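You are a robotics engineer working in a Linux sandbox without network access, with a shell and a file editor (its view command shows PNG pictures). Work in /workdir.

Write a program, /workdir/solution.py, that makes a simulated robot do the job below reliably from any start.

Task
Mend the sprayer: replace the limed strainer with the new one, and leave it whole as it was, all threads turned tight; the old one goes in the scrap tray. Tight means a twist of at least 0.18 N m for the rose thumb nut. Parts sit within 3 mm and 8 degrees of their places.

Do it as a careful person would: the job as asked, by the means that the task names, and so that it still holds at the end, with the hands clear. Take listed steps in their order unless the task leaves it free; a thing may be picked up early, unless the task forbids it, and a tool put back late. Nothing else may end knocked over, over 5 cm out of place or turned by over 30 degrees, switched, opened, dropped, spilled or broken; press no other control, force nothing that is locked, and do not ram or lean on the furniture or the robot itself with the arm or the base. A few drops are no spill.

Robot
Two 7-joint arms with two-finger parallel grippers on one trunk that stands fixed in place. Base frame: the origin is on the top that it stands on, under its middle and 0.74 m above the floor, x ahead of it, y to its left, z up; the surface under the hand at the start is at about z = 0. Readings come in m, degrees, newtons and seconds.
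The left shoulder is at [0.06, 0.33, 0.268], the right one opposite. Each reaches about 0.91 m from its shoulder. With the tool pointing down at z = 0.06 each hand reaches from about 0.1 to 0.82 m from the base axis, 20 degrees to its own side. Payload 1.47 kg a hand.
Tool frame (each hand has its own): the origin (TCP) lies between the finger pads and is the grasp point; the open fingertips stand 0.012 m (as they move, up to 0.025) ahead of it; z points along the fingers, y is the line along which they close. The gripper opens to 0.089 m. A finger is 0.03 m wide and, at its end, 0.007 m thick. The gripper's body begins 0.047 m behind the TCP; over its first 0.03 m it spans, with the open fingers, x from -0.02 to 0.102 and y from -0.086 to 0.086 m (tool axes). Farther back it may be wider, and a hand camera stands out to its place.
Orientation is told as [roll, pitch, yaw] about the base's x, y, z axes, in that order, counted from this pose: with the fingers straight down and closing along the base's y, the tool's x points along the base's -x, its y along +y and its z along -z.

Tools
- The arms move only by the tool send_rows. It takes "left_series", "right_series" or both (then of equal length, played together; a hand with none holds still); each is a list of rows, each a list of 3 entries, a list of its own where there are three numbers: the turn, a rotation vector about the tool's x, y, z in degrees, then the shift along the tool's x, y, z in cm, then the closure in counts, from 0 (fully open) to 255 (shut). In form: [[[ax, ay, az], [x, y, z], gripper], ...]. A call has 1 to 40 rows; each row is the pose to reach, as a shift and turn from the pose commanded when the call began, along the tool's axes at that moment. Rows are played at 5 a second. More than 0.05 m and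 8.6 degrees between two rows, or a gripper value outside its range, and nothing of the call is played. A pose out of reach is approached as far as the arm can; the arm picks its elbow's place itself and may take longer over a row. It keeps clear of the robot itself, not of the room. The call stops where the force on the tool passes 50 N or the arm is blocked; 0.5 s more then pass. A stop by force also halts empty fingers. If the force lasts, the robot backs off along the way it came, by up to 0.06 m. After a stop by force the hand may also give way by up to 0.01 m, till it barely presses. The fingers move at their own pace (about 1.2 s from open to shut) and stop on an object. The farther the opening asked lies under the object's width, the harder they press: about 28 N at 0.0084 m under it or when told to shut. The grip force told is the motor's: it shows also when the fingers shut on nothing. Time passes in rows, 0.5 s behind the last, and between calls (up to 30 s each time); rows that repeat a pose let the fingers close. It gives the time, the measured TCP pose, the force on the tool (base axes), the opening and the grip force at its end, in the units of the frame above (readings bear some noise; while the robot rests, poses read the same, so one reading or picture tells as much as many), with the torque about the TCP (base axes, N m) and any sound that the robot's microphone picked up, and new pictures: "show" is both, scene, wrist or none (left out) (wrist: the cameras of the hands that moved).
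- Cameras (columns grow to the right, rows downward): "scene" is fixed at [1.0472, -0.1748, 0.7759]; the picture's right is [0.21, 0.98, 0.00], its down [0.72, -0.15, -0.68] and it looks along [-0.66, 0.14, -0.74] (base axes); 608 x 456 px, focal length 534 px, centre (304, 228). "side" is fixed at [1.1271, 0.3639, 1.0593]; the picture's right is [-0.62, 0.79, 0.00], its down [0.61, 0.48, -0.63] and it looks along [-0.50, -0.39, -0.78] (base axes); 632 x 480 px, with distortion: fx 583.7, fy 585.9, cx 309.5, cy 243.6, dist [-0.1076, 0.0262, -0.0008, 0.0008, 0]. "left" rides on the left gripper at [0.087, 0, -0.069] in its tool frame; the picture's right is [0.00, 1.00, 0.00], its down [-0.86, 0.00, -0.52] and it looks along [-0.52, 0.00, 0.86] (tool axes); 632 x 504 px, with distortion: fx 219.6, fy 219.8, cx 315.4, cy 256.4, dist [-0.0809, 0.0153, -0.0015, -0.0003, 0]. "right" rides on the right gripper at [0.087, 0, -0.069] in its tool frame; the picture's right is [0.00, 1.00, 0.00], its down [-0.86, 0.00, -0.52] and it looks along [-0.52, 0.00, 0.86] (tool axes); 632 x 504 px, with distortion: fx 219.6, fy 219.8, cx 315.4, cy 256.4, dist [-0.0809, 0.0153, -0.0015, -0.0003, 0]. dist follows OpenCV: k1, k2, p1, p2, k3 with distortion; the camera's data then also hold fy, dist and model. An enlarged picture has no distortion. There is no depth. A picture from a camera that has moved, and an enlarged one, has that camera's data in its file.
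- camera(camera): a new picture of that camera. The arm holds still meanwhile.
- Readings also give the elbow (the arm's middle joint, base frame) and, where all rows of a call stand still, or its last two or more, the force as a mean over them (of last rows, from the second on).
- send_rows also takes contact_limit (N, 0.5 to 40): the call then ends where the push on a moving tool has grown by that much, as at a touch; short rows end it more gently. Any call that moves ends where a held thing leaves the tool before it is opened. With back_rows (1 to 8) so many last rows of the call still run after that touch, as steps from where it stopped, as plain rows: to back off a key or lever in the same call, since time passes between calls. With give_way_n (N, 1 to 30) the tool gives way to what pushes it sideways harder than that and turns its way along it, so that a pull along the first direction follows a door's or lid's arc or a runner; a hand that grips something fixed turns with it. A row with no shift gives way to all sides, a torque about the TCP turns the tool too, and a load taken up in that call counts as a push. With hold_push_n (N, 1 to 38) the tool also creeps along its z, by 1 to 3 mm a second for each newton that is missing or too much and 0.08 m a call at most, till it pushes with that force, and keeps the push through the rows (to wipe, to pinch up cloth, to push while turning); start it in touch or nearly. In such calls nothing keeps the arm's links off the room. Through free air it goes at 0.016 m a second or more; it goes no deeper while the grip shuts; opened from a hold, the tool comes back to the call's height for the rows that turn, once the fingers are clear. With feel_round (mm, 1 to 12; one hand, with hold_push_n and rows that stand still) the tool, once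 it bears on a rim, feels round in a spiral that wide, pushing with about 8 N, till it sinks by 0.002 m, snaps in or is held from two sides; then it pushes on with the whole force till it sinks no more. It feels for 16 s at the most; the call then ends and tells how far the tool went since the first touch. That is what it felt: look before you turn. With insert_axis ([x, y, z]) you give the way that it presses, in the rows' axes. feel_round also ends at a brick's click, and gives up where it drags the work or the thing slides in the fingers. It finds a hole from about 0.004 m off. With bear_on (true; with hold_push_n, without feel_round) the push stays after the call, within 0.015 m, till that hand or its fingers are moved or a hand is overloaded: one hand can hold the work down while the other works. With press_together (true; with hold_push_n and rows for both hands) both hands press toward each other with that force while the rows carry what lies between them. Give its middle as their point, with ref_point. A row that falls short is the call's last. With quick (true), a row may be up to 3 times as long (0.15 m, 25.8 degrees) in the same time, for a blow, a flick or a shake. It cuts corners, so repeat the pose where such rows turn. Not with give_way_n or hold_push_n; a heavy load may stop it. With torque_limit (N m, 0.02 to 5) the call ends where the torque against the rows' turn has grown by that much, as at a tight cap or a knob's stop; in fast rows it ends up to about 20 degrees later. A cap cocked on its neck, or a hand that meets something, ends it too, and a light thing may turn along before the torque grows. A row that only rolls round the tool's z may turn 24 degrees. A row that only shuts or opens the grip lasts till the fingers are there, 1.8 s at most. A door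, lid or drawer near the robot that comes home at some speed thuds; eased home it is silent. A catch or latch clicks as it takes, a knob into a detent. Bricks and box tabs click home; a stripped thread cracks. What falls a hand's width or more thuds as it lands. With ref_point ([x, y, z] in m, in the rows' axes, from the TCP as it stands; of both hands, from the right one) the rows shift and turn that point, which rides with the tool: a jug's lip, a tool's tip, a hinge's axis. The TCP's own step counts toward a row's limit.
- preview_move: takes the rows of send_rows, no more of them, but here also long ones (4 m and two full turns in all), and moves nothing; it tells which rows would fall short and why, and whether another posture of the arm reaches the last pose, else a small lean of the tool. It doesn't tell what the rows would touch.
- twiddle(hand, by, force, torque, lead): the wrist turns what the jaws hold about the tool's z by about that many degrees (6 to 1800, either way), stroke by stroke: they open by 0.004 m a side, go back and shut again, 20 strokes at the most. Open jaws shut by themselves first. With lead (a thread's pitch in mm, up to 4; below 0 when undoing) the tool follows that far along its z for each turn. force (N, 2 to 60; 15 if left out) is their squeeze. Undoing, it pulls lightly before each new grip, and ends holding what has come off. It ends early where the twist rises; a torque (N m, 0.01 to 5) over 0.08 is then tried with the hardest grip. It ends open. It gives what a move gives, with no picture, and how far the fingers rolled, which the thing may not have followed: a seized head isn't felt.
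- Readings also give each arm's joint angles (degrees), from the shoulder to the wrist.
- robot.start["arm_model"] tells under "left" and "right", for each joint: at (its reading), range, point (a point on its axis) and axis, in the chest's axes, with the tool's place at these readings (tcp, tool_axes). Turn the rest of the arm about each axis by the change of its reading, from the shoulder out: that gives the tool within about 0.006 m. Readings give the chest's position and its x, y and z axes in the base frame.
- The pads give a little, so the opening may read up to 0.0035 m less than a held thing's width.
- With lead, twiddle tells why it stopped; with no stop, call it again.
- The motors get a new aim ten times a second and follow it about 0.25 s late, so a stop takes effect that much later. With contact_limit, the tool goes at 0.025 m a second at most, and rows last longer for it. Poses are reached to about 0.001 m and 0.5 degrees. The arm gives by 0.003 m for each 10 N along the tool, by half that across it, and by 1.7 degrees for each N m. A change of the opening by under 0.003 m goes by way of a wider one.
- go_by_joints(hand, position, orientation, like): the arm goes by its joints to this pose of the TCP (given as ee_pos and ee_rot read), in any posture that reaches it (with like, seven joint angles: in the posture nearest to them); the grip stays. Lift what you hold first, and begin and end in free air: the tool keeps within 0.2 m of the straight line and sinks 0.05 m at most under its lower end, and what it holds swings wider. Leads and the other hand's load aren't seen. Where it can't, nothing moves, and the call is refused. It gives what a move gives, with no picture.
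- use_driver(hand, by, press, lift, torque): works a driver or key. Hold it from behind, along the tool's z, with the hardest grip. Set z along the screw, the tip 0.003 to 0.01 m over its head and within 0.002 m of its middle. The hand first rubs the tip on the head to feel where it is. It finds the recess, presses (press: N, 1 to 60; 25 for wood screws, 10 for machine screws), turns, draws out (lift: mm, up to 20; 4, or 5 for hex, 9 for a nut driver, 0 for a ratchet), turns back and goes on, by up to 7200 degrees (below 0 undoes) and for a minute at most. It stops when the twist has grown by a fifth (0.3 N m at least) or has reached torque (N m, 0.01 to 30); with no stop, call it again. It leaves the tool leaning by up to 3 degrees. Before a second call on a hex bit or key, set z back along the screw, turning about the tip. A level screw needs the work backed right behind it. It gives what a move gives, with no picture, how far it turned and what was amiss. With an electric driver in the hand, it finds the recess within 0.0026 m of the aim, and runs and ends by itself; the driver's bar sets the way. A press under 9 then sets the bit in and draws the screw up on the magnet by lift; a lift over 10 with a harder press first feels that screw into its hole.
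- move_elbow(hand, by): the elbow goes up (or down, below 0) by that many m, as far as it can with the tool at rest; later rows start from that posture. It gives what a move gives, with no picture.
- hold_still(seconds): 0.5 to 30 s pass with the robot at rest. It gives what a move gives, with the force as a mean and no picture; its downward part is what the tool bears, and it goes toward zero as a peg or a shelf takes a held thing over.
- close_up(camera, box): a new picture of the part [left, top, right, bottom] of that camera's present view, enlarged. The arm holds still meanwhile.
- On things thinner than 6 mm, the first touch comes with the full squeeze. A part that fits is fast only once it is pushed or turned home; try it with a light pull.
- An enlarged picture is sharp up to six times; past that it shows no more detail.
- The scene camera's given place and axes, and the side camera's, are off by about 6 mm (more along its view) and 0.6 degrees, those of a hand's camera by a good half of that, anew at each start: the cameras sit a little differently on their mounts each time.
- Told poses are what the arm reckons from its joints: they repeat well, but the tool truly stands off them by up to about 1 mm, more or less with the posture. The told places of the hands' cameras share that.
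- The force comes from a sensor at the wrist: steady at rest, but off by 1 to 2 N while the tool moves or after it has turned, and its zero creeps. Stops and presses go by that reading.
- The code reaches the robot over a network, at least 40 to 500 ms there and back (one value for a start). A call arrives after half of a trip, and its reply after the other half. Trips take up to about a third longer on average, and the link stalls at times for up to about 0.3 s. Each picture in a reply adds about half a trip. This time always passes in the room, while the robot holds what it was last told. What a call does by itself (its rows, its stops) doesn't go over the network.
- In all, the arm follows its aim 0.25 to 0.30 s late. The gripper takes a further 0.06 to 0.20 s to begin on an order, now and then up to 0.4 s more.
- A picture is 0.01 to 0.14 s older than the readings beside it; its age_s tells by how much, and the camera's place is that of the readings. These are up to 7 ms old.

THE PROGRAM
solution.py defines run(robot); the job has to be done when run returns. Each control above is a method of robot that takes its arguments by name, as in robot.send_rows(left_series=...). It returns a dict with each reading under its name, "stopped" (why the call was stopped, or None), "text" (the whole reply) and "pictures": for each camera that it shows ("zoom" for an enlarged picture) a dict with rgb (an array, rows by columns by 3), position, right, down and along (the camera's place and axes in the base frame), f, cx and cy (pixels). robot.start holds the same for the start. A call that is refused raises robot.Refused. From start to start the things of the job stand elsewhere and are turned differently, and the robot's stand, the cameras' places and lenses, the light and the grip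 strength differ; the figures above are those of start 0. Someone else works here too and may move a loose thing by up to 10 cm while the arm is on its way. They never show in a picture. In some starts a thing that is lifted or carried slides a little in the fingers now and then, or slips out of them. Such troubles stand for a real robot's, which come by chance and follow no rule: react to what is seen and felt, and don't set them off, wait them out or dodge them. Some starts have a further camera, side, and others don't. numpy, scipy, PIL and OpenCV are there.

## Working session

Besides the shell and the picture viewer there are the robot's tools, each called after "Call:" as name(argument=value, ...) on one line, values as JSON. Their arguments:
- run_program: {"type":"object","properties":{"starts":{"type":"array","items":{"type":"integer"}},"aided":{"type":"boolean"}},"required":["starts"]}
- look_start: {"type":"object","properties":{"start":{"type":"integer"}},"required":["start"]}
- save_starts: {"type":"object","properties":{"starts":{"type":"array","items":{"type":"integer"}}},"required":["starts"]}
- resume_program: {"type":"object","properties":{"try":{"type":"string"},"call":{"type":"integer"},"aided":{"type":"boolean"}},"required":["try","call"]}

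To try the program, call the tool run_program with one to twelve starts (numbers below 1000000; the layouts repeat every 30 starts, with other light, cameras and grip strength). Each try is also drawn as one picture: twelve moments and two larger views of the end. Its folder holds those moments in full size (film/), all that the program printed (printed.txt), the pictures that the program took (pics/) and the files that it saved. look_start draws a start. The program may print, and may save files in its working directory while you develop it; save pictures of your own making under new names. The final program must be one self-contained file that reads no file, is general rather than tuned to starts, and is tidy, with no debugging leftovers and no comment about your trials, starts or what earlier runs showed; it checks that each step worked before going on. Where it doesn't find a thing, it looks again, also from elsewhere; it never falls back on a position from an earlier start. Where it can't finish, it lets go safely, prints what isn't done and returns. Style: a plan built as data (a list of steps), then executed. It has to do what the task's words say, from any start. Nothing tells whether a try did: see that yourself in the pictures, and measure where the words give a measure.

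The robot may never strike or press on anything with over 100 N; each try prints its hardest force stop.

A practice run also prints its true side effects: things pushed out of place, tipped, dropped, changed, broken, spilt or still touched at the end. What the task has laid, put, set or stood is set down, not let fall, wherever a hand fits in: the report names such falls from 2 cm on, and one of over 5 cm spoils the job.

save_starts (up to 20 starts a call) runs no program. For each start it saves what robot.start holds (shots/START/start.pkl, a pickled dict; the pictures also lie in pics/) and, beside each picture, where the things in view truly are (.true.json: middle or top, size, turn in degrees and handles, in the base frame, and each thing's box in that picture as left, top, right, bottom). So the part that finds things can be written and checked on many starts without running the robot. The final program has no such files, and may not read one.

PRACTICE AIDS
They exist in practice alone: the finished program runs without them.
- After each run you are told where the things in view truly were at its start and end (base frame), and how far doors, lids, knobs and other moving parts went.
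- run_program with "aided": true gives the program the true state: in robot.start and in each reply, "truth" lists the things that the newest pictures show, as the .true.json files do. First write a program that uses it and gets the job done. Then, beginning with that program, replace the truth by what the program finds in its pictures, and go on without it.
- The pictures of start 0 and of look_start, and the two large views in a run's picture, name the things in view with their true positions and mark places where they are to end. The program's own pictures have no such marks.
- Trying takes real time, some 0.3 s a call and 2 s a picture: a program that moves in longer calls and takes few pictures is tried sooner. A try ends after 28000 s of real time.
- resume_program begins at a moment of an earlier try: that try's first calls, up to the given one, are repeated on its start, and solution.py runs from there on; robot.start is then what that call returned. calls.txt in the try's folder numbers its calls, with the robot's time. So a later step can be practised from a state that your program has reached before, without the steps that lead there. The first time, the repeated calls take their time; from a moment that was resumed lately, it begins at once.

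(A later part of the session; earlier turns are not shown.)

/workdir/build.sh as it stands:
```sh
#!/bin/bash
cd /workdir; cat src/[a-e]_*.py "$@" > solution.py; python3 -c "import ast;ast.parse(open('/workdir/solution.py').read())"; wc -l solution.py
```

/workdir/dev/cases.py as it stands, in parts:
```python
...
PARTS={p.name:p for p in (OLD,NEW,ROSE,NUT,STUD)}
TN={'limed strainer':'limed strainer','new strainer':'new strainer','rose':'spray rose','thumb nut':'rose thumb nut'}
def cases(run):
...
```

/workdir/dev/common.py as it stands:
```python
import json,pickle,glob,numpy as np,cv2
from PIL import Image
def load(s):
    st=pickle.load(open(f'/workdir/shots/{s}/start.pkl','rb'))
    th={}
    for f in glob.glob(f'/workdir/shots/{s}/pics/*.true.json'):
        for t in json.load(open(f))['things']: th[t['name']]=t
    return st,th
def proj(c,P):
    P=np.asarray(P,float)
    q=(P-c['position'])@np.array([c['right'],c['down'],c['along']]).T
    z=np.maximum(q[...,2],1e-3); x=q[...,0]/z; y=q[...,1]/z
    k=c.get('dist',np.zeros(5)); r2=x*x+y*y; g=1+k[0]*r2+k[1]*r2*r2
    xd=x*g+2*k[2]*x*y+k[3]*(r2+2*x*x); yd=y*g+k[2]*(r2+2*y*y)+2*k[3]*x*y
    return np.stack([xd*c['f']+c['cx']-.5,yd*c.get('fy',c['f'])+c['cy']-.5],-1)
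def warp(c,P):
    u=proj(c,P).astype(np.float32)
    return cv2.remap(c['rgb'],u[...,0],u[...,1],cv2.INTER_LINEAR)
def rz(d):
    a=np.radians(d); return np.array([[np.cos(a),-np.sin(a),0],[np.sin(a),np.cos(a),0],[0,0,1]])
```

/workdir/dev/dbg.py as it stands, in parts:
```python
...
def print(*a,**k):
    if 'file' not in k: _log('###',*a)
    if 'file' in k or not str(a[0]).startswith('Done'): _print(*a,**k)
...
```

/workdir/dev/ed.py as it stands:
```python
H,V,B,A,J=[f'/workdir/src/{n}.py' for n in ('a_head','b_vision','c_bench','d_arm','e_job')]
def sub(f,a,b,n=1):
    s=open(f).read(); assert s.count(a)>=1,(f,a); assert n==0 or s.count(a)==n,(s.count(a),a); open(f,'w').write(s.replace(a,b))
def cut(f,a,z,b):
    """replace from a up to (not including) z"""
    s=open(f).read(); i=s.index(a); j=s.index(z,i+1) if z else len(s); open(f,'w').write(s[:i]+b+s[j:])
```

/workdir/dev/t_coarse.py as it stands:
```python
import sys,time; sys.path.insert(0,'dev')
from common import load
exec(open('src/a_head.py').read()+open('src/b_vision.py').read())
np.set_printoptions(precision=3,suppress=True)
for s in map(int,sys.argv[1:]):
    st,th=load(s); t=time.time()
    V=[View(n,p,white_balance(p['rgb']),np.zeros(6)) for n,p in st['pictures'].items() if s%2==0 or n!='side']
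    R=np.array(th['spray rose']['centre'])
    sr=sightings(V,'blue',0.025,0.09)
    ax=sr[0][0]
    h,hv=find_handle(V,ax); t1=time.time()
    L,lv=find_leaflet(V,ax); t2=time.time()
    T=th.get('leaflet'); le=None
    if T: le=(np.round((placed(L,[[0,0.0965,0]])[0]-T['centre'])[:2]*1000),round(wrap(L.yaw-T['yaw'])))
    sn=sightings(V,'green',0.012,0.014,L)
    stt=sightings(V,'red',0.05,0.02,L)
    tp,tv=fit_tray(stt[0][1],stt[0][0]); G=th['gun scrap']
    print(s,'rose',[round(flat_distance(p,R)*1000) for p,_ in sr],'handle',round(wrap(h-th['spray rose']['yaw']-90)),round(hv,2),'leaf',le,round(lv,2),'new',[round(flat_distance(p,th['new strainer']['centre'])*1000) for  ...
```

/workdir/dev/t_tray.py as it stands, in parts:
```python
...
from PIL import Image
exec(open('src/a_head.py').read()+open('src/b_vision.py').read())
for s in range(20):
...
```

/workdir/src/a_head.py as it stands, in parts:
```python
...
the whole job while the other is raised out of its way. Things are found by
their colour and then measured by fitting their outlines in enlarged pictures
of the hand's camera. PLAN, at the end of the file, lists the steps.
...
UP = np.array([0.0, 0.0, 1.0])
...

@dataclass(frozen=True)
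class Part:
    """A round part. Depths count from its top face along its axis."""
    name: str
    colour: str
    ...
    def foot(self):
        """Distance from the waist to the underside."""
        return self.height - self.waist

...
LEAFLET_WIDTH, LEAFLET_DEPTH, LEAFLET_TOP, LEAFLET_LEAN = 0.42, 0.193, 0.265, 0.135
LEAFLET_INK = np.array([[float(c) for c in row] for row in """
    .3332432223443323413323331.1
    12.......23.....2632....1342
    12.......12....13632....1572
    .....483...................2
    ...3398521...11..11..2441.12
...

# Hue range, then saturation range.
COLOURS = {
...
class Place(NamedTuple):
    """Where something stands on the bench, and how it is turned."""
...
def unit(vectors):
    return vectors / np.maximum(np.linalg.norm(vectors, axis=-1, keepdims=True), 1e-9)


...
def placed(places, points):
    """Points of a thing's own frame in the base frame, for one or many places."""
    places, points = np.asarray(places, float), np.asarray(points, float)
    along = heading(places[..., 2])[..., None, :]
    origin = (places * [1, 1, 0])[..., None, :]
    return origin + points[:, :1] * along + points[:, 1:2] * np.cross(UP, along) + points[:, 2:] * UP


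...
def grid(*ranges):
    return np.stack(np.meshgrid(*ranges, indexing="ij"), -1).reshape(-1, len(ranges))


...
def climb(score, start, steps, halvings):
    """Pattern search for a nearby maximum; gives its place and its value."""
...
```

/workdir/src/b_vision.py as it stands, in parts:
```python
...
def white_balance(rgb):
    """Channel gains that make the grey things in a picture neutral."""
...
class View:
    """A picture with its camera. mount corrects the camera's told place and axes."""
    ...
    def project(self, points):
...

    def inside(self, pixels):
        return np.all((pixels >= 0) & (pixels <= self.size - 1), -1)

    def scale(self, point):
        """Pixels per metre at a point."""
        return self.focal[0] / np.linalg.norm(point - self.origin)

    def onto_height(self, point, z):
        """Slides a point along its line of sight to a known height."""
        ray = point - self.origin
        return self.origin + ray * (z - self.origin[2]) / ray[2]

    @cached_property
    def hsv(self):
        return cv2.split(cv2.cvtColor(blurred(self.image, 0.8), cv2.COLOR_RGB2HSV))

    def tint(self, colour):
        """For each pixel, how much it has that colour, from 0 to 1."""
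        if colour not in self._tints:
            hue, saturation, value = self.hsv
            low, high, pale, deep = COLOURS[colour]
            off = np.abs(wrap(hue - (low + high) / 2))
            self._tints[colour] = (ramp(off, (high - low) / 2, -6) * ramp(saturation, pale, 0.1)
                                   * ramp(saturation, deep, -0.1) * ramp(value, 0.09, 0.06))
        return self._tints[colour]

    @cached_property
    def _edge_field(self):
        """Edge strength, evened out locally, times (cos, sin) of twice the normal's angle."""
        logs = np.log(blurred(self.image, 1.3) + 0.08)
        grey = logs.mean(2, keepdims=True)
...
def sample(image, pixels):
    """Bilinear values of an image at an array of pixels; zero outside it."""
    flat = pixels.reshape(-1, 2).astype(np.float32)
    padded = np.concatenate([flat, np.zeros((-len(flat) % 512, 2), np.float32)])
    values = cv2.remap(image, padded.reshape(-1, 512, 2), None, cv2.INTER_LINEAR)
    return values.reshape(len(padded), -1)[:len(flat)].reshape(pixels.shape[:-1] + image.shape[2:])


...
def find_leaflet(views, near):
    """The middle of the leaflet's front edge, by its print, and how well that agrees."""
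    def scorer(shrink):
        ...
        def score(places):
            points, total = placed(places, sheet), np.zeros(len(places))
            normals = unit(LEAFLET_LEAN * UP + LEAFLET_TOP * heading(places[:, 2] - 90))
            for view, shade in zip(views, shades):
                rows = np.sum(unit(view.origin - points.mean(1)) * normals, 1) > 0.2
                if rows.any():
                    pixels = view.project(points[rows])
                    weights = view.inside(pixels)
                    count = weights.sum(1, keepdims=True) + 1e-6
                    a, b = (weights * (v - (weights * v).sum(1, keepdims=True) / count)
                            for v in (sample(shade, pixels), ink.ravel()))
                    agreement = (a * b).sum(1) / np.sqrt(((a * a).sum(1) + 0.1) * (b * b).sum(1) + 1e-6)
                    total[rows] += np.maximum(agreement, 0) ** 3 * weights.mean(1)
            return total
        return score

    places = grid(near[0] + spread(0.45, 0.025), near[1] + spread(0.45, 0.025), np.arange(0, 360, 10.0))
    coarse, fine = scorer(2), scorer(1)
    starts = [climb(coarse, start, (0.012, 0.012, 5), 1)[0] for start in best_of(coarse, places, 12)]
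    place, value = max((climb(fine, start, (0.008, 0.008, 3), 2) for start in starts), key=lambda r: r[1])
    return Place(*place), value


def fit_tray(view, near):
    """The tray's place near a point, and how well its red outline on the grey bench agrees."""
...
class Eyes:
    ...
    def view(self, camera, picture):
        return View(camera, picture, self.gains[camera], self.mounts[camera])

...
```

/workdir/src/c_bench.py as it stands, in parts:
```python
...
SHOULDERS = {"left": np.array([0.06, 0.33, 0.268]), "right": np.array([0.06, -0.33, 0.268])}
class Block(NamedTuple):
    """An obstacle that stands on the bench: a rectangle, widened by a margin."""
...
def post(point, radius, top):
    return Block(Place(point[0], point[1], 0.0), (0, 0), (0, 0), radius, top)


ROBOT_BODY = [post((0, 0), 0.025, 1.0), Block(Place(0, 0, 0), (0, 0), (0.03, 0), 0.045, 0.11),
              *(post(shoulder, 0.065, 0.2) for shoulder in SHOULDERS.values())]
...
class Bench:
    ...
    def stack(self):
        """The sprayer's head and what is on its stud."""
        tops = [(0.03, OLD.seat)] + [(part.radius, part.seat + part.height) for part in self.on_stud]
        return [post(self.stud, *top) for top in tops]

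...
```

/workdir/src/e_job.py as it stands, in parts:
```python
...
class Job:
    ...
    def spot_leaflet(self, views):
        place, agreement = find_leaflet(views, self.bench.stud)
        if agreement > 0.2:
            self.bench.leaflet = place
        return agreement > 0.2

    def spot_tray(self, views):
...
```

View /workdir/pics/m.png

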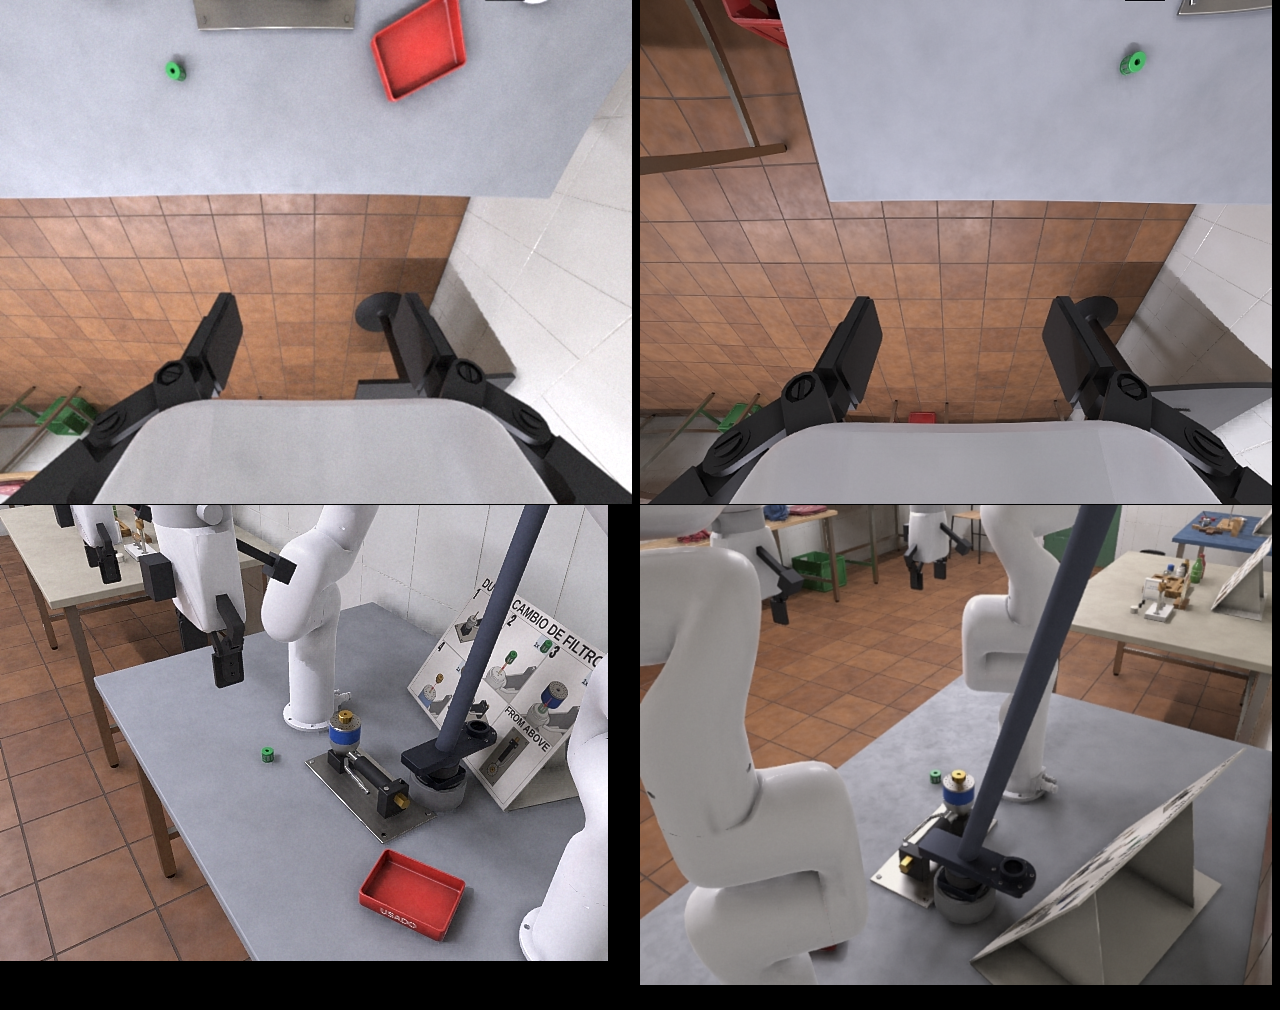

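```bash
cd /workdir && cat > /tmp/e.py <<'EOF'
exec(open('/workdir/dev/ed.py').read())
sub(V,'''    @cached_property
    def hsv(self):''','''    @cached_property
    def unhidden(self):
        """Zero where the robot's mast stands in the picture, else one."""
        mask = np.ones(self.image.shape[:2], np.float32)
        for z in np.arange(0.03, 0.6, 0.015):
            radius = (0.07 if z < 0.09 else 0.028) * self.scale(z * UP)
            cv2.circle(mask, self.project(z * UP).astype(int).tolist(), int(radius), 0, -1)
        return mask

    @cached_property
    def hsv(self):''')
sub(V,'''    def inside(self, pixels):
        return np.all((pixels >= 0) & (pixels <= self.size - 1), -1)

''','')
sub(V,'weights = view.inside(pixels)','weights = sample(view.unhidden, pixels)')
sub('/workdir/dev/t_coarse.py','tp,tv=fit_tray(stt[0][1],stt[0][0])','tp,tv=max((fit_tray(v,p) for p,vs in stt for v in vs),key=lambda r:r[1])')
EOF
python3 /tmp/e.py; grep -n "inside(" src/*; (python3 dev/t_coarse.py 0 1 2 3 4 5 6 7 8 9 > /tmp/a.txt & python3 dev/t_coarse.py 10 11 12 13 14 15 16 17 18 19 > /tmp/b.txt; wait); cat /tmp/a.txt /tmp/b.txt
```

```text
0 rose [22, 634, 412, 43, 234] handle 6 2.16 leaf (array([7., 3.]), 0) 1.2 new [3] tray 9 0 0.99 t 2.1 4.5
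1 rose [8, 386, 61, 437, 65] handle 6 1.61 leaf (array([-2., -2.]), -1) 1.39 new [7] tray 2 0 1.0 t 1.5 3.1
2 rose [14, 371, 633, 307, 128] handle 8 2.73 leaf (array([2., 3.]), 1) 2.0 new [4] tray 7 -1 0.99 t 2.0 4.2
3 rose [14, 382, 581, 288, 421] handle 6 1.58 leaf (array([-7., -0.]), 0) 1.01 new [7] tray 5 0 0.98 t 1.7 3.8
4 rose [27, 415, 340, 450, 399] handle 10 1.24 leaf (array([-2., -8.]), -1) 0.99 new [5] tray 10 1 0.98 t 2.2 4.2
5 rose [22, 44, 357, 312] handle -2 1.25 leaf (array([9., 6.]), 0) 0.78 new [2] tray 5 1 1.0 t 1.7 3.7
6 rose [23, 434] handle 50 0.95 leaf None 0.08 new [6] tray 9 0 0.99 t 2.2 3.7
7 rose [22, 48, 315, 334, 247] handle -2 1.0 leaf (array([11.,  9.]), 2) 0.8 new [2] tray 5 -1 0.99 t 1.7 3.6
8 rose [22, 48, 435, 433, 614] handle -3 1.72 leaf (array([ 3., -2.]), 0) 1.35 new [2] tray 4 0 1.0 t 2.1 4.2
9 rose [14, 513, 696, 429, 277] handle 6 1.88 leaf (array([-1.,  1.]), 1) 0.49 new [9] tray 5 -1 1.0 t 1.5 3.4
10 rose [12, 326, 494, 54, 319] handle 6 1.76 leaf (array([-8.,  0.]), 0) 1.09 new [8] tray 8 0 0.98 t 1.9 4.2
11 rose [12, 300, 275] handle 4 1.63 leaf (array([-7., -1.]), 1) 0.74 new [3] tray 4 0 1.0 t 1.6 3.4
12 rose [15, 50, 404, 591, 68] handle -2 2.43 leaf (array([6., 6.]), 0) 1.08 new [5] tray 11 0 0.98 t 1.8 3.9
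13 rose [33, 462, 408, 644, 237] handle -4 1.71 leaf (array([ 13., -18.]), -1) 0.68 new [6] tray 5 0 1.0 t 1.7 3.7
14 rose [8, 409, 586, 552, 213] handle -2 3.11 leaf (array([ 21., -16.]), 0) 0.7 new [6] tray 10 0 1.0 t 2.3 5.0
15 rose [14, 446, 352, 466, 198] handle 4 1.59 leaf (array([-7., -8.]), 0) 0.92 new [3] tray 5 0 1.0 t 1.7 3.7
16 rose [17, 60, 474, 55, 347] handle 4 2.73 leaf (array([-4.,  0.]), 0) 0.85 new [8] tray 14 1 0.99 t 2.3 4.9
17 rose [30, 342, 254, 234, 466] handle -3 1.16 leaf (array([-5., -1.]), 0) 0.53 new [3] tray 26 0 0.91 t 1.7 2.4
18 rose [18, 456, 709, 138, 312] handle 8 2.66 leaf (array([-0., -7.]), -1) 1.2 new [4] tray 10 1 0.99 t 2.0 4.4
19 rose [14, 616, 916, 294, 534] handle 1 1.74 leaf (array([2., 2.]), 0) 1.6 new [11] tray 5 0 1.0 t 1.5 3.3
```

```bash
cd /workdir && grep -E "find_leaflet|leaflet" runs/008_start6/log.txt | cut -c1-250 | tail -5; cat > /tmp/v.py <<'EOF'
import sys,time; sys.path.insert(0,'dev')
from common import load
src=open('src/a_head.py').read()+open('src/b_vision.py').read()
src=src.replace("    return Place(*place), value\n\n\ndef fit_tray","    return Place(*place), value, coarse, fine, starts\n\n\ndef fit_tray")
exec(src)
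np.set_printoptions(precision=3,suppress=True)
st,th=load(6)
V=[View(n,p,white_balance(p['rgb']),np.zeros(6)) for n,p in st['pictures'].items() if n=='scene']
R=np.array(th['spray rose']['centre']); print(R)
L,v,coarse,fine,starts=find_leaflet(V,R)
print(L,v,np.c_[np.array(starts),coarse(np.array(starts))])
view=V[0]
def back(px,z=0):
    d=view.axes@np.r_[(np.array(px)-view.middle)/view.focal,1]; return view.origin+d*(z-view.origin[2])/d[2]
a,b=back((407,187)),back((504,305)); print(a,b,np.linalg.norm(a-b))
P=np.r_[(a+b)[:2]/2,np.degrees(np.arctan2(*(b-a)[1::-1]))]; print(P,coarse(P[None]),fine(P[None]),climb(fine,P,(0.008,0.008,3),2),climb(coarse,P,(0.008,0.008,3),2))
up,across=grid(1-(np.arange(300)+.5)/300,(np.arange(420)+.5)/420-.5).T
sheet=np.stack([across*LEAFLET_WIDTH,up*LEAFLET_LEAN,up*LEAFLET_TOP],1)
px=view.project(placed(P,sheet))
im=sample(view.image,px).reshape(300,420,3); m=sample(view.unhidden,px).reshape(300,420,1)
ink=cv2.resize(1-LEAFLET_INK/9,(420,300))[...,None].repeat(3,2)
cv2.imwrite('pics/m.png',np.clip(np.hstack([im,im*m,ink])[...,::-1]*255,0,255).astype(np.uint8))
EOF
python3 /tmp/v.py
```

```text
[34 39.4] find_leaflet -> ((-0.2831 0.0092 68.0) 0.0635)  2.0s
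[36 39.4] ### Setback while trying to find the things on the bench: the leaflet is nowhere to be seen.
[40 39.4] find_leaflet -> ((0.2233 0.1213 231.0) 0.057)  2.5s
[43 39.4] find_leaflet -> ((0.0213 -0.1617 205.5) 0.062)  2.0s
[49 52.6] find_leaflet -> ((-0.1187 -0.0997 72.25) 0.2175)  2.0s
[ 0.1   -0.15   0.092]
Place(x=np.float64(-0.13), y=np.float64(-0.09099999999999997), yaw=np.float64(69.75)) 0.05629288777709007 [[  0.206   0.275   7.5     0.078]
 [  0.513  -0.169 235.      0.057]
 [  0.513  -0.17  235.      0.057]
 [  0.513  -0.168 235.      0.057]
 [  0.513  -0.137 235.      0.053]
 [  0.513  -0.171 235.      0.057]
 [  0.512  -0.177 235.      0.057]
 [ -0.118  -0.087  67.5     0.064]
 [  0.512   0.107  52.5     0.055]
 [  0.463   0.287  55.      0.043]
 [  0.494   0.112  72.5     0.046]
 [ -0.392  -0.43  120.      0.055]]
[-0.189 -0.29   0.   ] [-0.084  0.099  0.   ] 0.40317730302929755
[-0.137 -0.096 74.764] [0.015] [0.023] (array([-0.131, -0.092, 69.514]), 0.056442104279994965) (array([-0.121, -0.088, 66.514]), 0.06590809673070908)
```

View /workdir/pics/m.png

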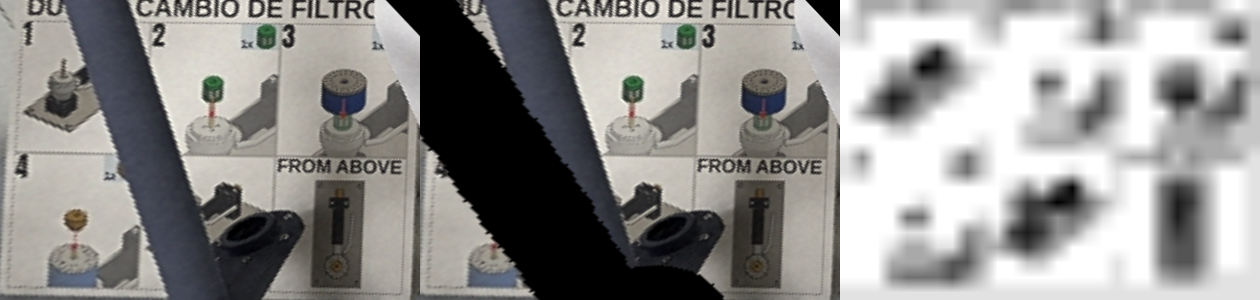

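```bash
cd /workdir && cat > /tmp/v2.py <<'EOF'
import sys,time; sys.path.insert(0,'dev')
from common import load
exec(open('src/a_head.py').read()+open('src/b_vision.py').read())
np.set_printoptions(precision=3,suppress=True)
st,th=load(6)
V={n:View(n,p,np.ones(3),np.zeros(6)) for n,p in st['pictures'].items()}
def ray(v,px):
    p=cv2.undistortPoints(np.array([[px]],float),np.array([[v.focal[0],0,v.middle[0]],[0,v.focal[1],v.middle[1]],[0,0,1]]),np.array(v.distortion,float))[0,0]
    return unit(v.axes@np.r_[p,1])
n1=unit(np.cross(ray(V['scene'],(532,2)),ray(V['scene'],(446,240)))); n2=unit(np.cross(ray(V['side'],(463,2)),ray(V['side'],(328,345))))
for z in (0.1,0.2,0.3,0.4,0.5):
    print(np.linalg.solve([n1,n2,UP],[n1@V['scene'].origin,n2@V['side'].origin,z]))
def tri(a,b):
    A=[];B=[]
    for v,p in ((V['scene'],a),(V['side'],b)):
        r=ray(v,p); M=np.eye(3)-np.outer(r,r); A.append(M);B.append(M@v.origin)
    return np.linalg.lstsq(np.vstack(A),np.concatenate(B),rcond=None)[0]
print(tri((479,220),(372,362)))
EOF
python3 /tmp/v2.py; python3 - <<'EOF'
from PIL import Image
S=Image.new('RGB',(1824,912))
for k,s in enumerate((0,4,9,13,17,7)): S.paste(Image.open(f'/workdir/shots/{s}/pics/000_scene.png').resize((608,456)),(k%3*608,k//3*456))
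S.save('/workdir/pics/m.png')
EOF
```

```text
[-0.007  0.005  0.1  ]
[-0.033  0.002  0.2  ]
[-0.058 -0.002  0.3  ]
[-0.084 -0.005  0.4  ]
[-0.109 -0.009  0.5  ]
[-0.086  0.005  0.125]
```

View /workdir/pics/m.png

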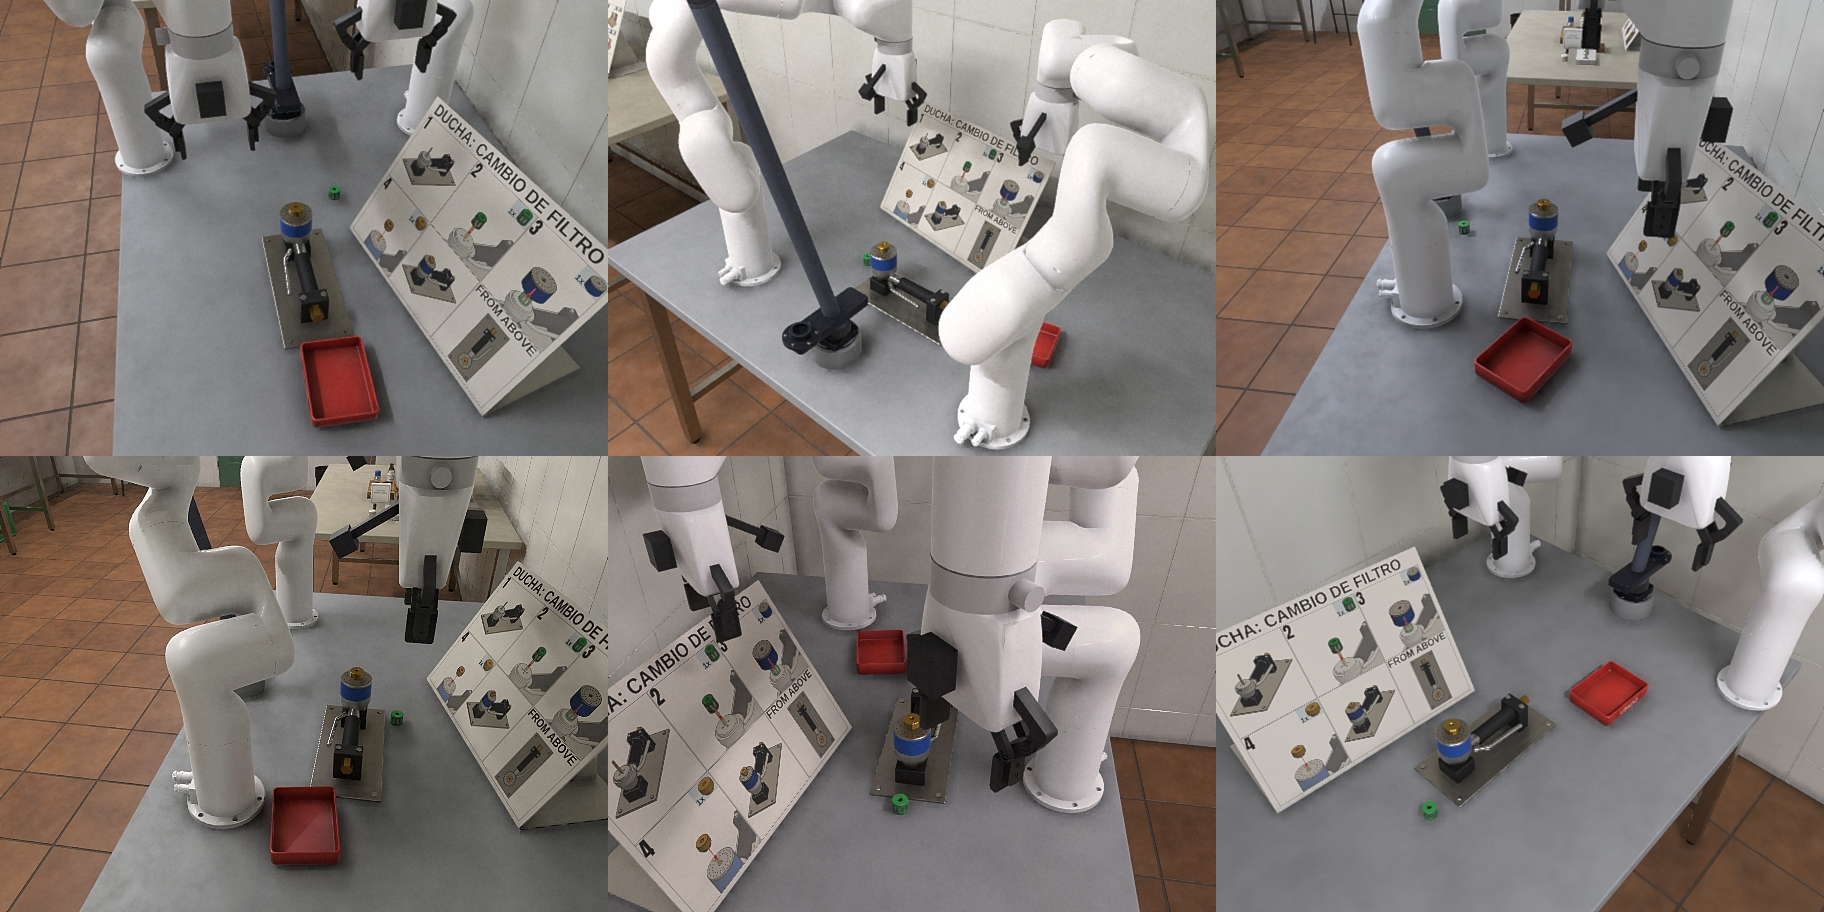

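```bash
cd /workdir && cat > /tmp/e.py <<'EOF'
exec(open('/workdir/dev/ed.py').read())
cut(V,'''        for z in np.arange(0.03, 0.6, 0.015):''','''        return mask''','''        for *centre, radius in MAST_BALLS:
            cv2.circle(mask, self.project(centre).astype(int).tolist(), int(radius * self.scale(centre)), 0, -1)
''')
sub(H,'''# Hue range, then saturation range.''','''# Balls (x, y, z, radius) that cover the robot's leaning mast and its foot.
MAST_BALLS = [(0, 0, 0.04, 0.06), *((x, 0, 0.11, 0.04) for x in (-0.085, -0.045, -0.005, 0.03)),
              *((0.019 - 0.255 * z, 0, z, 0.028) for z in np.arange(0.1, 0.7, 0.015))]

# Hue range, then saturation range.''')
cut(B,'ROBOT_BODY = ','\n\n\n@dataclass','''ROBOT_BODY = [Block(Place(0, 0, 0), (-0.08, 0), (0.07, 0), 0.025, 1.0),
              Block(Place(0, 0, 0), (-0.025, 0), (0.05, 0), 0.042, 0.12),
              *(post(shoulder, 0.065, 0.2) for shoulder in SHOULDERS.values())]''')
EOF
python3 /tmp/e.py; python3 /tmp/v.py | tail -15;  (python3 dev/t_coarse.py 0 1 2 3 4 5 6 7 8 9 > /tmp/a.txt & python3 dev/t_coarse.py 10 11 12 13 14 15 16 17 18 19 > /tmp/b.txt; wait); cat /tmp/a.txt /tmp/b.txt | sed 's/rose.*leaf/leaf/; s/new.*//' | tr '\n' ';'
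```

```text
[ 0.1   -0.15   0.092]
Place(x=np.float64(-0.12999999999999998), y=np.float64(-0.09399999999999999), yaw=np.float64(72.5)) 0.2691759765148163 [[ -0.125  -0.094  72.5     0.184]
 [ -0.126  -0.094  72.5     0.186]
 [ -0.126  -0.094  72.5     0.186]
 [ -0.125  -0.094  72.5     0.184]
 [ -0.075  -0.15   50.      0.073]
 [ -0.13   -0.099  72.5     0.185]
 [ -0.127  -0.094  72.5     0.187]
 [  0.206   0.275   7.5     0.078]
 [ -0.3     0.025 157.5     0.06 ]
 [ -0.13   -0.099  72.5     0.185]
 [ -0.136  -0.1    72.5     0.186]
 [  0.513  -0.169 235.      0.057]]
[-0.189 -0.29   0.   ] [-0.084  0.099  0.   ] 0.40317730302929755
[-0.137 -0.096 74.764] [0.161] [0.224] (array([-0.131, -0.094, 72.514]), 0.2693321704864502) (array([-0.129, -0.096, 72.514]), 0.18942545354366302)
0 leaf (array([7., 3.]), 0) 1.2 ;1 leaf (array([-2., -2.]), -1) 1.39 ;2 leaf (array([2., 3.]), 1) 2.0 ;3 leaf (array([-7., -0.]), 0) 1.01 ;4 leaf (array([-2., -8.]), -1) 0.99 ;5 leaf (array([9., 6.]), 0) 0.78 ;6 leaf None 0.27 ;7 leaf (array([11.,  9.]), 2) 0.8 ;8 leaf (array([ 3., -2.]), 0) 1.36 ;9 leaf (array([-1.,  1.]), 1) 0.49 ;10 leaf (array([-8.,  0.]), 0) 1.09 ;11 leaf (array([-7., -1.]), 1) 0.74 ;12 leaf (array([6., 6.]), 0) 1.08 ;13 leaf (array([ 13., -18.]), -1) 0.68 ;14 leaf (array([ 21., -16.]), 0) 0.7 ;15 leaf (array([-7., -8.]), 0) 0.92 ;16 leaf (array([-4.,  0.]), 0) 0.85 ;17 leaf (array([-5., -1.]), 0) 0.53 ;18 leaf (array([-0., -7.]), -1) 1.2 ;19 leaf (array([2., 2.]), 0) 1.6 ;
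```

```bash
cd /workdir && cat > /tmp/e.py <<'EOF'
exec(open('/workdir/dev/ed.py').read())
sub(J,'''        if agreement > 0.2:
            self.bench.leaflet = place
        return agreement > 0.2
''','''        if agreement > 0.18 - 0.03 * self.setbacks:
            self.bench.leaflet = place
        return self.bench.leaflet is not None
''')
EOF
python3 /tmp/e.py; ./build.sh dev/dbg.py
```

```text
1830 solution.py
```

Call:
run_program(starts=[2,6,15,17,13,7], aided=true)

```text
start 2: the program ran to its end; ended at 368 s after 249 calls; force stops 0; side effects: none; picture: runs/010_start2/film.png
truly, at the start (base frame, m): new strainer middle [0.276, -0.047, 0.011], turned 39.0 degrees; spray rose middle [0.4, -0.05, 0.092], turned -90.0 degrees; rose thumb nut middle [0.4, -0.05, 0.116], turned -90.0 degrees; gun scrap top [0.709, -0.055, 0.004], turned -15.0 degrees; leaflet middle [0.354, 0.133, 0.133], turned 5.0 degrees
truly, at the end (base frame, m): new strainer middle [0.4, -0.049, 0.092], turned 26.0 degrees; spray rose middle [0.4, -0.051, 0.092], turned -89.0 degrees; rose thumb nut middle [0.4, -0.05, 0.116], turned 161.0 degrees; limed strainer middle [0.707, -0.049, 0.015], turned 164.0 degrees; gun scrap top [0.709, -0.055, 0.004], turned -15.0 degrees; leaflet middle [0.354, 0.133, 0.133], turned 5.0 degrees; scrap tray middle [0.709, -0.055, 0.014], turned -15.0 degrees
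The thumb nut is down on the rose, turned to 0.27 N m.
cpu 17

start 6: the program ran to its end; ended at 289 s after 279 calls; force stops 0; side effects: none; picture: runs/010_start6/film.png
truly, at the start (base frame, m): new strainer middle [0.214, -0.248, 0.011], turned 89.0 degrees; spray rose middle [0.1, -0.15, 0.092], turned 0.0 degrees; rose thumb nut middle [0.1, -0.15, 0.116], turned 0.0 degrees; gun scrap top [0.189, 0.155, 0.004], turned 118.0 degrees
truly, at the end (base frame, m): new strainer middle [0.321, -0.25, 0.011], turned 66.0 degrees; spray rose middle [0.26, -0.03, 0.017], turned -22.0 degrees; rose thumb nut middle [0.28, -0.15, 0.008], turned -128.0 degrees; limed strainer middle [0.179, 0.156, 0.015], turned -1.0 degrees; gun scrap top [0.189, 0.155, 0.004], turned 118.0 degrees
Setback while trying to put the new strainer on the stud: the new strainer left the fingers.
Setback while trying to put the new strainer on the stud: the new strainer cannot be brought over the stud.
Setback while trying to put the new strainer on the stud: the new strainer cannot be brought over the stud.
Setback while trying to put the new strainer on the stud: the new strainer cannot be brought over the stud.
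Setback while trying to put the new strainer on the stud: the new strainer cannot be brought over the stud.
Not done: put the new strainer on the stud; put the rose back; put the thumb nut back; run the thumb nut down its thread; turn the thumb nut tight.
cpu 23

start 15: the program ran to its end; ended at 431 s after 273 calls; force stops 0; side effects: none; picture: runs/010_start15/film.png
truly, at the start (base frame, m): new strainer middle [0.808, 0.094, 0.011], turned -32.0 degrees; spray rose middle [0.6, 0.05, 0.092], turned 90.0 degrees; rose thumb nut middle [0.6, 0.05, 0.116], turned 90.0 degrees; gun scrap top [0.28, -0.026, 0.004], turned -153.0 degrees; leaflet middle [0.61, -0.218, 0.133], turned -164.0 degrees; scrap tray middle [0.28, -0.026, 0.014], turned -153.0 degrees
truly, at the end (base frame, m): new strainer middle [0.6, 0.05, 0.092], turned -42.0 degrees; spray rose middle [0.599, 0.05, 0.092], turned 89.0 degrees; rose thumb nut middle [0.6, 0.05, 0.116], turned -17.0 degrees; limed strainer middle [0.28, -0.029, 0.015], turned -76.0 degrees; gun scrap top [0.28, -0.026, 0.004], turned -153.0 degrees; leaflet middle [0.61, -0.218, 0.133], turned -164.0 degrees; scrap tray middle [0.28, -0.026, 0.014], turned -153.0 degrees
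The thumb nut is down on the rose, turned to 0.27 N m.
cpu 20

start 17: the program ran to its end; ended at 501 s after 270 calls; force stops 0; side effects: none; picture: runs/010_start17/film.png
truly, at the start (base frame, m): new strainer middle [0.302, 0.221, 0.011], turned 31.0 degrees; spray rose middle [0.248, 0.177, 0.092], turned 135.0 degrees; rose thumb nut middle [0.248, 0.177, 0.116], turned 135.0 degrees; gun scrap top [0.093, -0.145, 0.004], turned -123.0 degrees; leaflet middle [0.493, 0.047, 0.133], turned -148.0 degrees
truly, at the end (base frame, m): new strainer middle [0.247, 0.176, 0.092], turned 16.0 degrees; spray rose middle [0.248, 0.177, 0.092], turned 135.0 degrees; rose thumb nut middle [0.248, 0.177, 0.116], turned 28.0 degrees; limed strainer middle [0.098, -0.15, 0.015], turned -162.0 degrees; gun scrap top [0.093, -0.145, 0.004], turned -123.0 degrees; leaflet middle [0.493, 0.047, 0.133], turned -148.0 degrees
Setback while trying to put the limed strainer in the scrap tray: the limed strainer left the fingers.
The thumb nut is down on the rose, turned to 0.30 N m.
cpu 30

start 13: the program ran to its end; ended at 377 s after 280 calls; force stops 0; side effects: none; picture: runs/010_start13/film.png
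truly, at the start (base frame, m): new strainer middle [0.332, -0.083, 0.011], turned 168.0 degrees; spray rose middle [0.25, -0.1, 0.092], turned -180.0 degrees; rose thumb nut middle [0.25, -0.1, 0.116], turned -180.0 degrees; gun scrap top [0.195, -0.373, 0.004], turned -80.0 degrees; scrap tray middle [0.195, -0.373, 0.014], turned -80.0 degrees; leaflet middle [0.55, -0.095, 0.133], turned -73.0 degrees
truly, at the end (base frame, m): new strainer middle [0.25, -0.1, 0.092], turned 157.0 degrees; spray rose middle [0.25, -0.101, 0.092], turned 180.0 degrees; rose thumb nut middle [0.25, -0.1, 0.116], turned 65.0 degrees; limed strainer middle [0.198, -0.395, 0.015], turned -14.0 degrees; gun scrap top [0.195, -0.373, 0.004], turned -80.0 degrees; leaflet middle [0.55, -0.095, 0.133], turned -73.0 degrees; scrap tray middle [0.195, -0.373, 0.014], turned -80.0 degrees
The thumb nut is down on the rose, turned to 0.27 N m.
cpu 19

start 7: the program ran to its end; ended at 443 s after 261 calls; force stops 0; side effects: none; picture: runs/010_start7/film.png
truly, at the start (base frame, m): new strainer middle [0.69, 0.082, 0.011], turned 128.0 degrees; spray rose middle [0.6, 0.05, 0.092], turned 90.0 degrees; rose thumb nut middle [0.6, 0.05, 0.116], turned 90.0 degrees; gun scrap top [0.274, 0.137, 0.004], turned 177.0 degrees; leaflet middle [0.645, -0.181, 0.133], turned 175.0 degrees; scrap tray middle [0.274, 0.137, 0.014], turned 177.0 degrees
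truly, at the end (base frame, m): new strainer middle [0.601, 0.05, 0.092], turned 121.0 degrees; spray rose middle [0.6, 0.05, 0.092], turned 90.0 degrees; rose thumb nut middle [0.6, 0.05, 0.116], turned -19.0 degrees; limed strainer middle [0.274, 0.14, 0.015], turned 76.0 degrees; gun scrap top [0.274, 0.137, 0.004], turned 177.0 degrees; leaflet middle [0.645, -0.181, 0.133], turned 175.0 degrees; scrap tray middle [0.274, 0.137, 0.014], turned 177.0 degrees
Setback while trying to find the things on the bench: stopped in row 5 (right hand): the arm was blocked (forearm on something outside); the commanded pose is now the measured one.
The thumb nut is down on the rose, turned to 0.29 N m.
cpu 22
```

```bash
cd /workdir; Q=1 W=330 ./lg 010_start7 0 16; echo; grep -n "###" runs/010_start6/log.txt | cut -c1-150; ls runs/010_start7 runs/010_start7/film; ls runs/010_start7/pics | head -30
```

```text
[1 0] TRUTH {new strainer: ([.69 .082 .011] 0 128.0) spray rose: ([.6 .05 .092] 0 90.0) rose thumb nut: ([.6 .05 .116] 0 90.0) leaflet: ([.645 -.181 .133] 0 175.0) scrap tray: ([.274 .137 .014] 0 177.0)}
[1 0] fit_upright left rose -> Fit([.595 .0539 .0915] [0. 0. 1.] e=.32 c=.73) .2s
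[1 0] find_leaflet -> ((.663 -.0701 176.5) 1.4333) 2.1s
[1 0] fit_tray side -> ((.2873 .1518 -2.0) .9635) .1s
[1 0] fit_tray scene -> ((.2858 .1383 -3.0) .9783) .1s
[1 0] fit_tray left -> ((.2753 .1398 -3.0) .9749) .1s
[1 0] fit_tray right -> ((.2708 .133 -4.0) .9827) .1s
[1 0] fit_tray left -> ((.2748 .1398 -3.0) .9761) .1s
[1 0] fit_tray scene -> ((.286 .1383 -2.0) .9824) .1s
[1 0] fit_tray side -> ((.2875 .1518 -2.0) .9667) .1s
[1 0] fit_tray right -> ((.271 .133 -4.0) .9789) .1s
[1 0] fit_tray scene -> ((.2863 .1383 -2.0) .9775) .1s
[1 0] fit_tray side -> ((.287 .1518 -2.0) .9617) .1s
[1 0] fit_tray left -> ((.275 .1398 -3.0) .979) .1s
[1 0] fit_tray right -> ((.2855 .1383 88.0) .5397) .1s
[1 0] fit_tray side -> ((.2873 .1518 -2.0) .9659) .1s
[1 0] fit_tray left -> ((.2753 .1398 177.0) .974) .1s
[1 0] fit_tray right -> ((.2588 .1405 82.0) .5566) .1s
[1 0] fit_tray scene -> ((.2858 .139 177.0) .9808) .1s
[1 0] fit_tray side -> ((.2873 .1518 -2.0) .9591) .1s
[1 0] fit_tray scene -> ((.2858 .1383 -3.0) .9738) .1s
[1 0] fit_tray left -> ((.2753 .1398 -3.0) .9766) .1s
[1 0] fit_tray right -> ((.303 .1315 -2.0) .4228) .1s
[2 0] fit_resting scene new strainer -> Fit([.6958 .0872 .011 ] [0. 0. 1.] e=.51 c=.86) .1s
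[2 0] tray_tilt -> (0 .282) .0s
[2 0] tray_tilt -> (0 .3038) .0s
[2 0] choose_arm -> None left .2s
[4 8.3] r 10 [.3705 -.1495 .3939] [-.5 -.1 -9.2] F [-.1 -.2 .2] Mz -.01 w .0888 .1 q [43 -22 -9 111 -4 91 -137] the right forearm leant on something up to 56 N hardest press of base trunk or arm so far: 55 N stops so far: 1 stopped in row 5 (right hand): the arm was blocked (forearm on something outside); the commanded pose is n
[4 8.3] ### Setback while trying to find the things on the bench: stopped in row 5 (right hand): the arm was blocked (forearm on something outside); the commanded pose is now the measured one.
[8 8.3] fit_upright left rose -> Fit([.595 .0536 .0915] [0. 0. 1.] e=.32 c=.71) .2s
[8 8.3] find_leaflet -> ((.663 -.0694 176.5) 1.4341) 2.0s
[8 8.3] fit_tray side -> ((.2873 .1518 -2.0) .9635) .1s
[8 8.3] fit_tray scene -> ((.2858 .1383 -3.0) .9783) .1s
[8 8.3] fit_tray left -> ((.2753 .1398 -3.0) .9749) .1s
[8 8.3] fit_tray right -> ((.2708 .133 -4.0) .9827) .1s
[8 8.3] fit_tray left -> ((.2748 .1398 -3.0) .9761) .1s
[8 8.3] fit_tray scene -> ((.286 .1383 -2.0) .9824) .1s
[8 8.3] fit_tray side -> ((.2875 .1518 -2.0) .9667) .1s
[8 8.3] fit_tray right -> ((.271 .133 -4.0) .9789) .1s
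[8 8.3] fit_tray scene -> ((.2863 .1383 -2.0) .9775) .1s
[8 8.3] fit_tray side -> ((.287 .1518 -2.0) .9617) .1s
[8 8.3] fit_tray left -> ((.275 .1398 -3.0) .979) .1s
[8 8.3] fit_tray right -> ((.2855 .1383 88.0) .5397) .1s
[8 8.3] fit_tray side -> ((.2873 .1518 -2.0) .9659) .1s
[8 8.3] fit_tray left -> ((.2753 .1398 177.0) .974) .1s
[8 8.3] fit_tray right -> ((.2588 .1405 82.0) .5566) .1s
[8 8.3] fit_tray scene -> ((.2858 .139 177.0) .9808) .1s
[8 8.3] fit_tray side -> ((.2873 .1518 -2.0) .9591) .1s
[8 8.3] fit_tray scene -> ((.2858 .1383 -3.0) .9738) .1s
[8 8.3] fit_tray left -> ((.2753 .1398 -3.0) .9766) .1s
[8 8.3] fit_tray right -> ((.303 .1315 -2.0) .4228) .1s
[8 8.3] fit_tray scene -> ((.2858 .139 -3.0) .9791) .1s
[12 8.3] fit_resting scene new strainer -> Fit([.6958 .0872 .011 ] [0. 0. 1.] e=.51 c=.86) .1s
[12 8.3] tray_tilt -> (0 .282) .0s
[12 8.3] tray_tilt -> (0 .2953) .0s
[12 8.3] choose_arm -> None left .2s
[14 18.4] r 7 [.3303 -.2574 .5998] [.0 -.1 -29.9] F [.5 .2 .2] Mz .0 w .0888 .1 q [36 -12 -14 61 -4 130 -131] hardest press of base trunk or arm so far: 55 N stops so far: 1
[14 18.4] ### Done: find the things on the bench.
[16 21.6] l 11 [.5959 .0533 .2148] [.1 .2 17.6] F [.0 -.1 .5] Mz .0 w .0888 .0 q [52 31 -34 82 17 72 -145] hardest press of base trunk or arm so far: 55 N stops so far: 1

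19:[4 7.3] ### Done: find the things on the bench.
39:[22 28.1] ### Done: measure the sprayer.
124:[81 138.0] ### Done: undo the thumb nut and lay it aside.
165:[110 167.6] ### Done: lift the rose off and lay it aside.
208:[134 198.5] ### Done: put the limed strainer in the scrap tray.
262:[174 251.1] ### Setback while trying to put the new strainer on the stud: the new strainer left the fingers.
297:[209 266.4] ### Setback while trying to put the new strainer on the stud: the new strainer cannot be brought over the stud.
316:[227 266.4] ### Setback while trying to put the new strainer on the stud: the new strainer cannot be brought over the stud.
335:[245 266.4] ### Setback while trying to put the new strainer on the stud: the new strainer cannot be brought over the stud.
354:[263 266.4] ### Setback while trying to put the new strainer on the stud: the new strainer cannot be brought over the stud.
380:[279 289.2] ### Not done: put the new strainer on the stud; put the rose back; put the thumb nut back; run the thumb nut down its thread; turn the
381:[279 289.2] ### cpu 23
runs/010_start7:
calls.txt
cases.pkl
film
film.png
log.txt
pics
printed.txt
solution.py
state.txt

runs/010_start7/film:
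00_0s.png
01_15s.png
02_39s.png
03_63s.png
04_90s.png
05_118s.png
06_145s.png
07_180s.png
08_226s.png
09_285s.png
10_357s.png
11_443s.png
000_left.json
000_left.png
000_right.json
000_right.png
000_scene.json
000_scene.png
000_side.json
000_side.png
001_zoom.json
001_zoom.png
002_zoom.json
002_zoom.png
006_left.json
006_left.png
007_scene.json
007_scene.png
008_side.json
008_side.png
009_zoom.json
009_zoom.png
010_left.json
010_left.png
012_scene.json
012_scene.png
013_side.json
013_side.png
014_zoom.json
014_zoom.png
021_zoom.json
021_zoom.png
```

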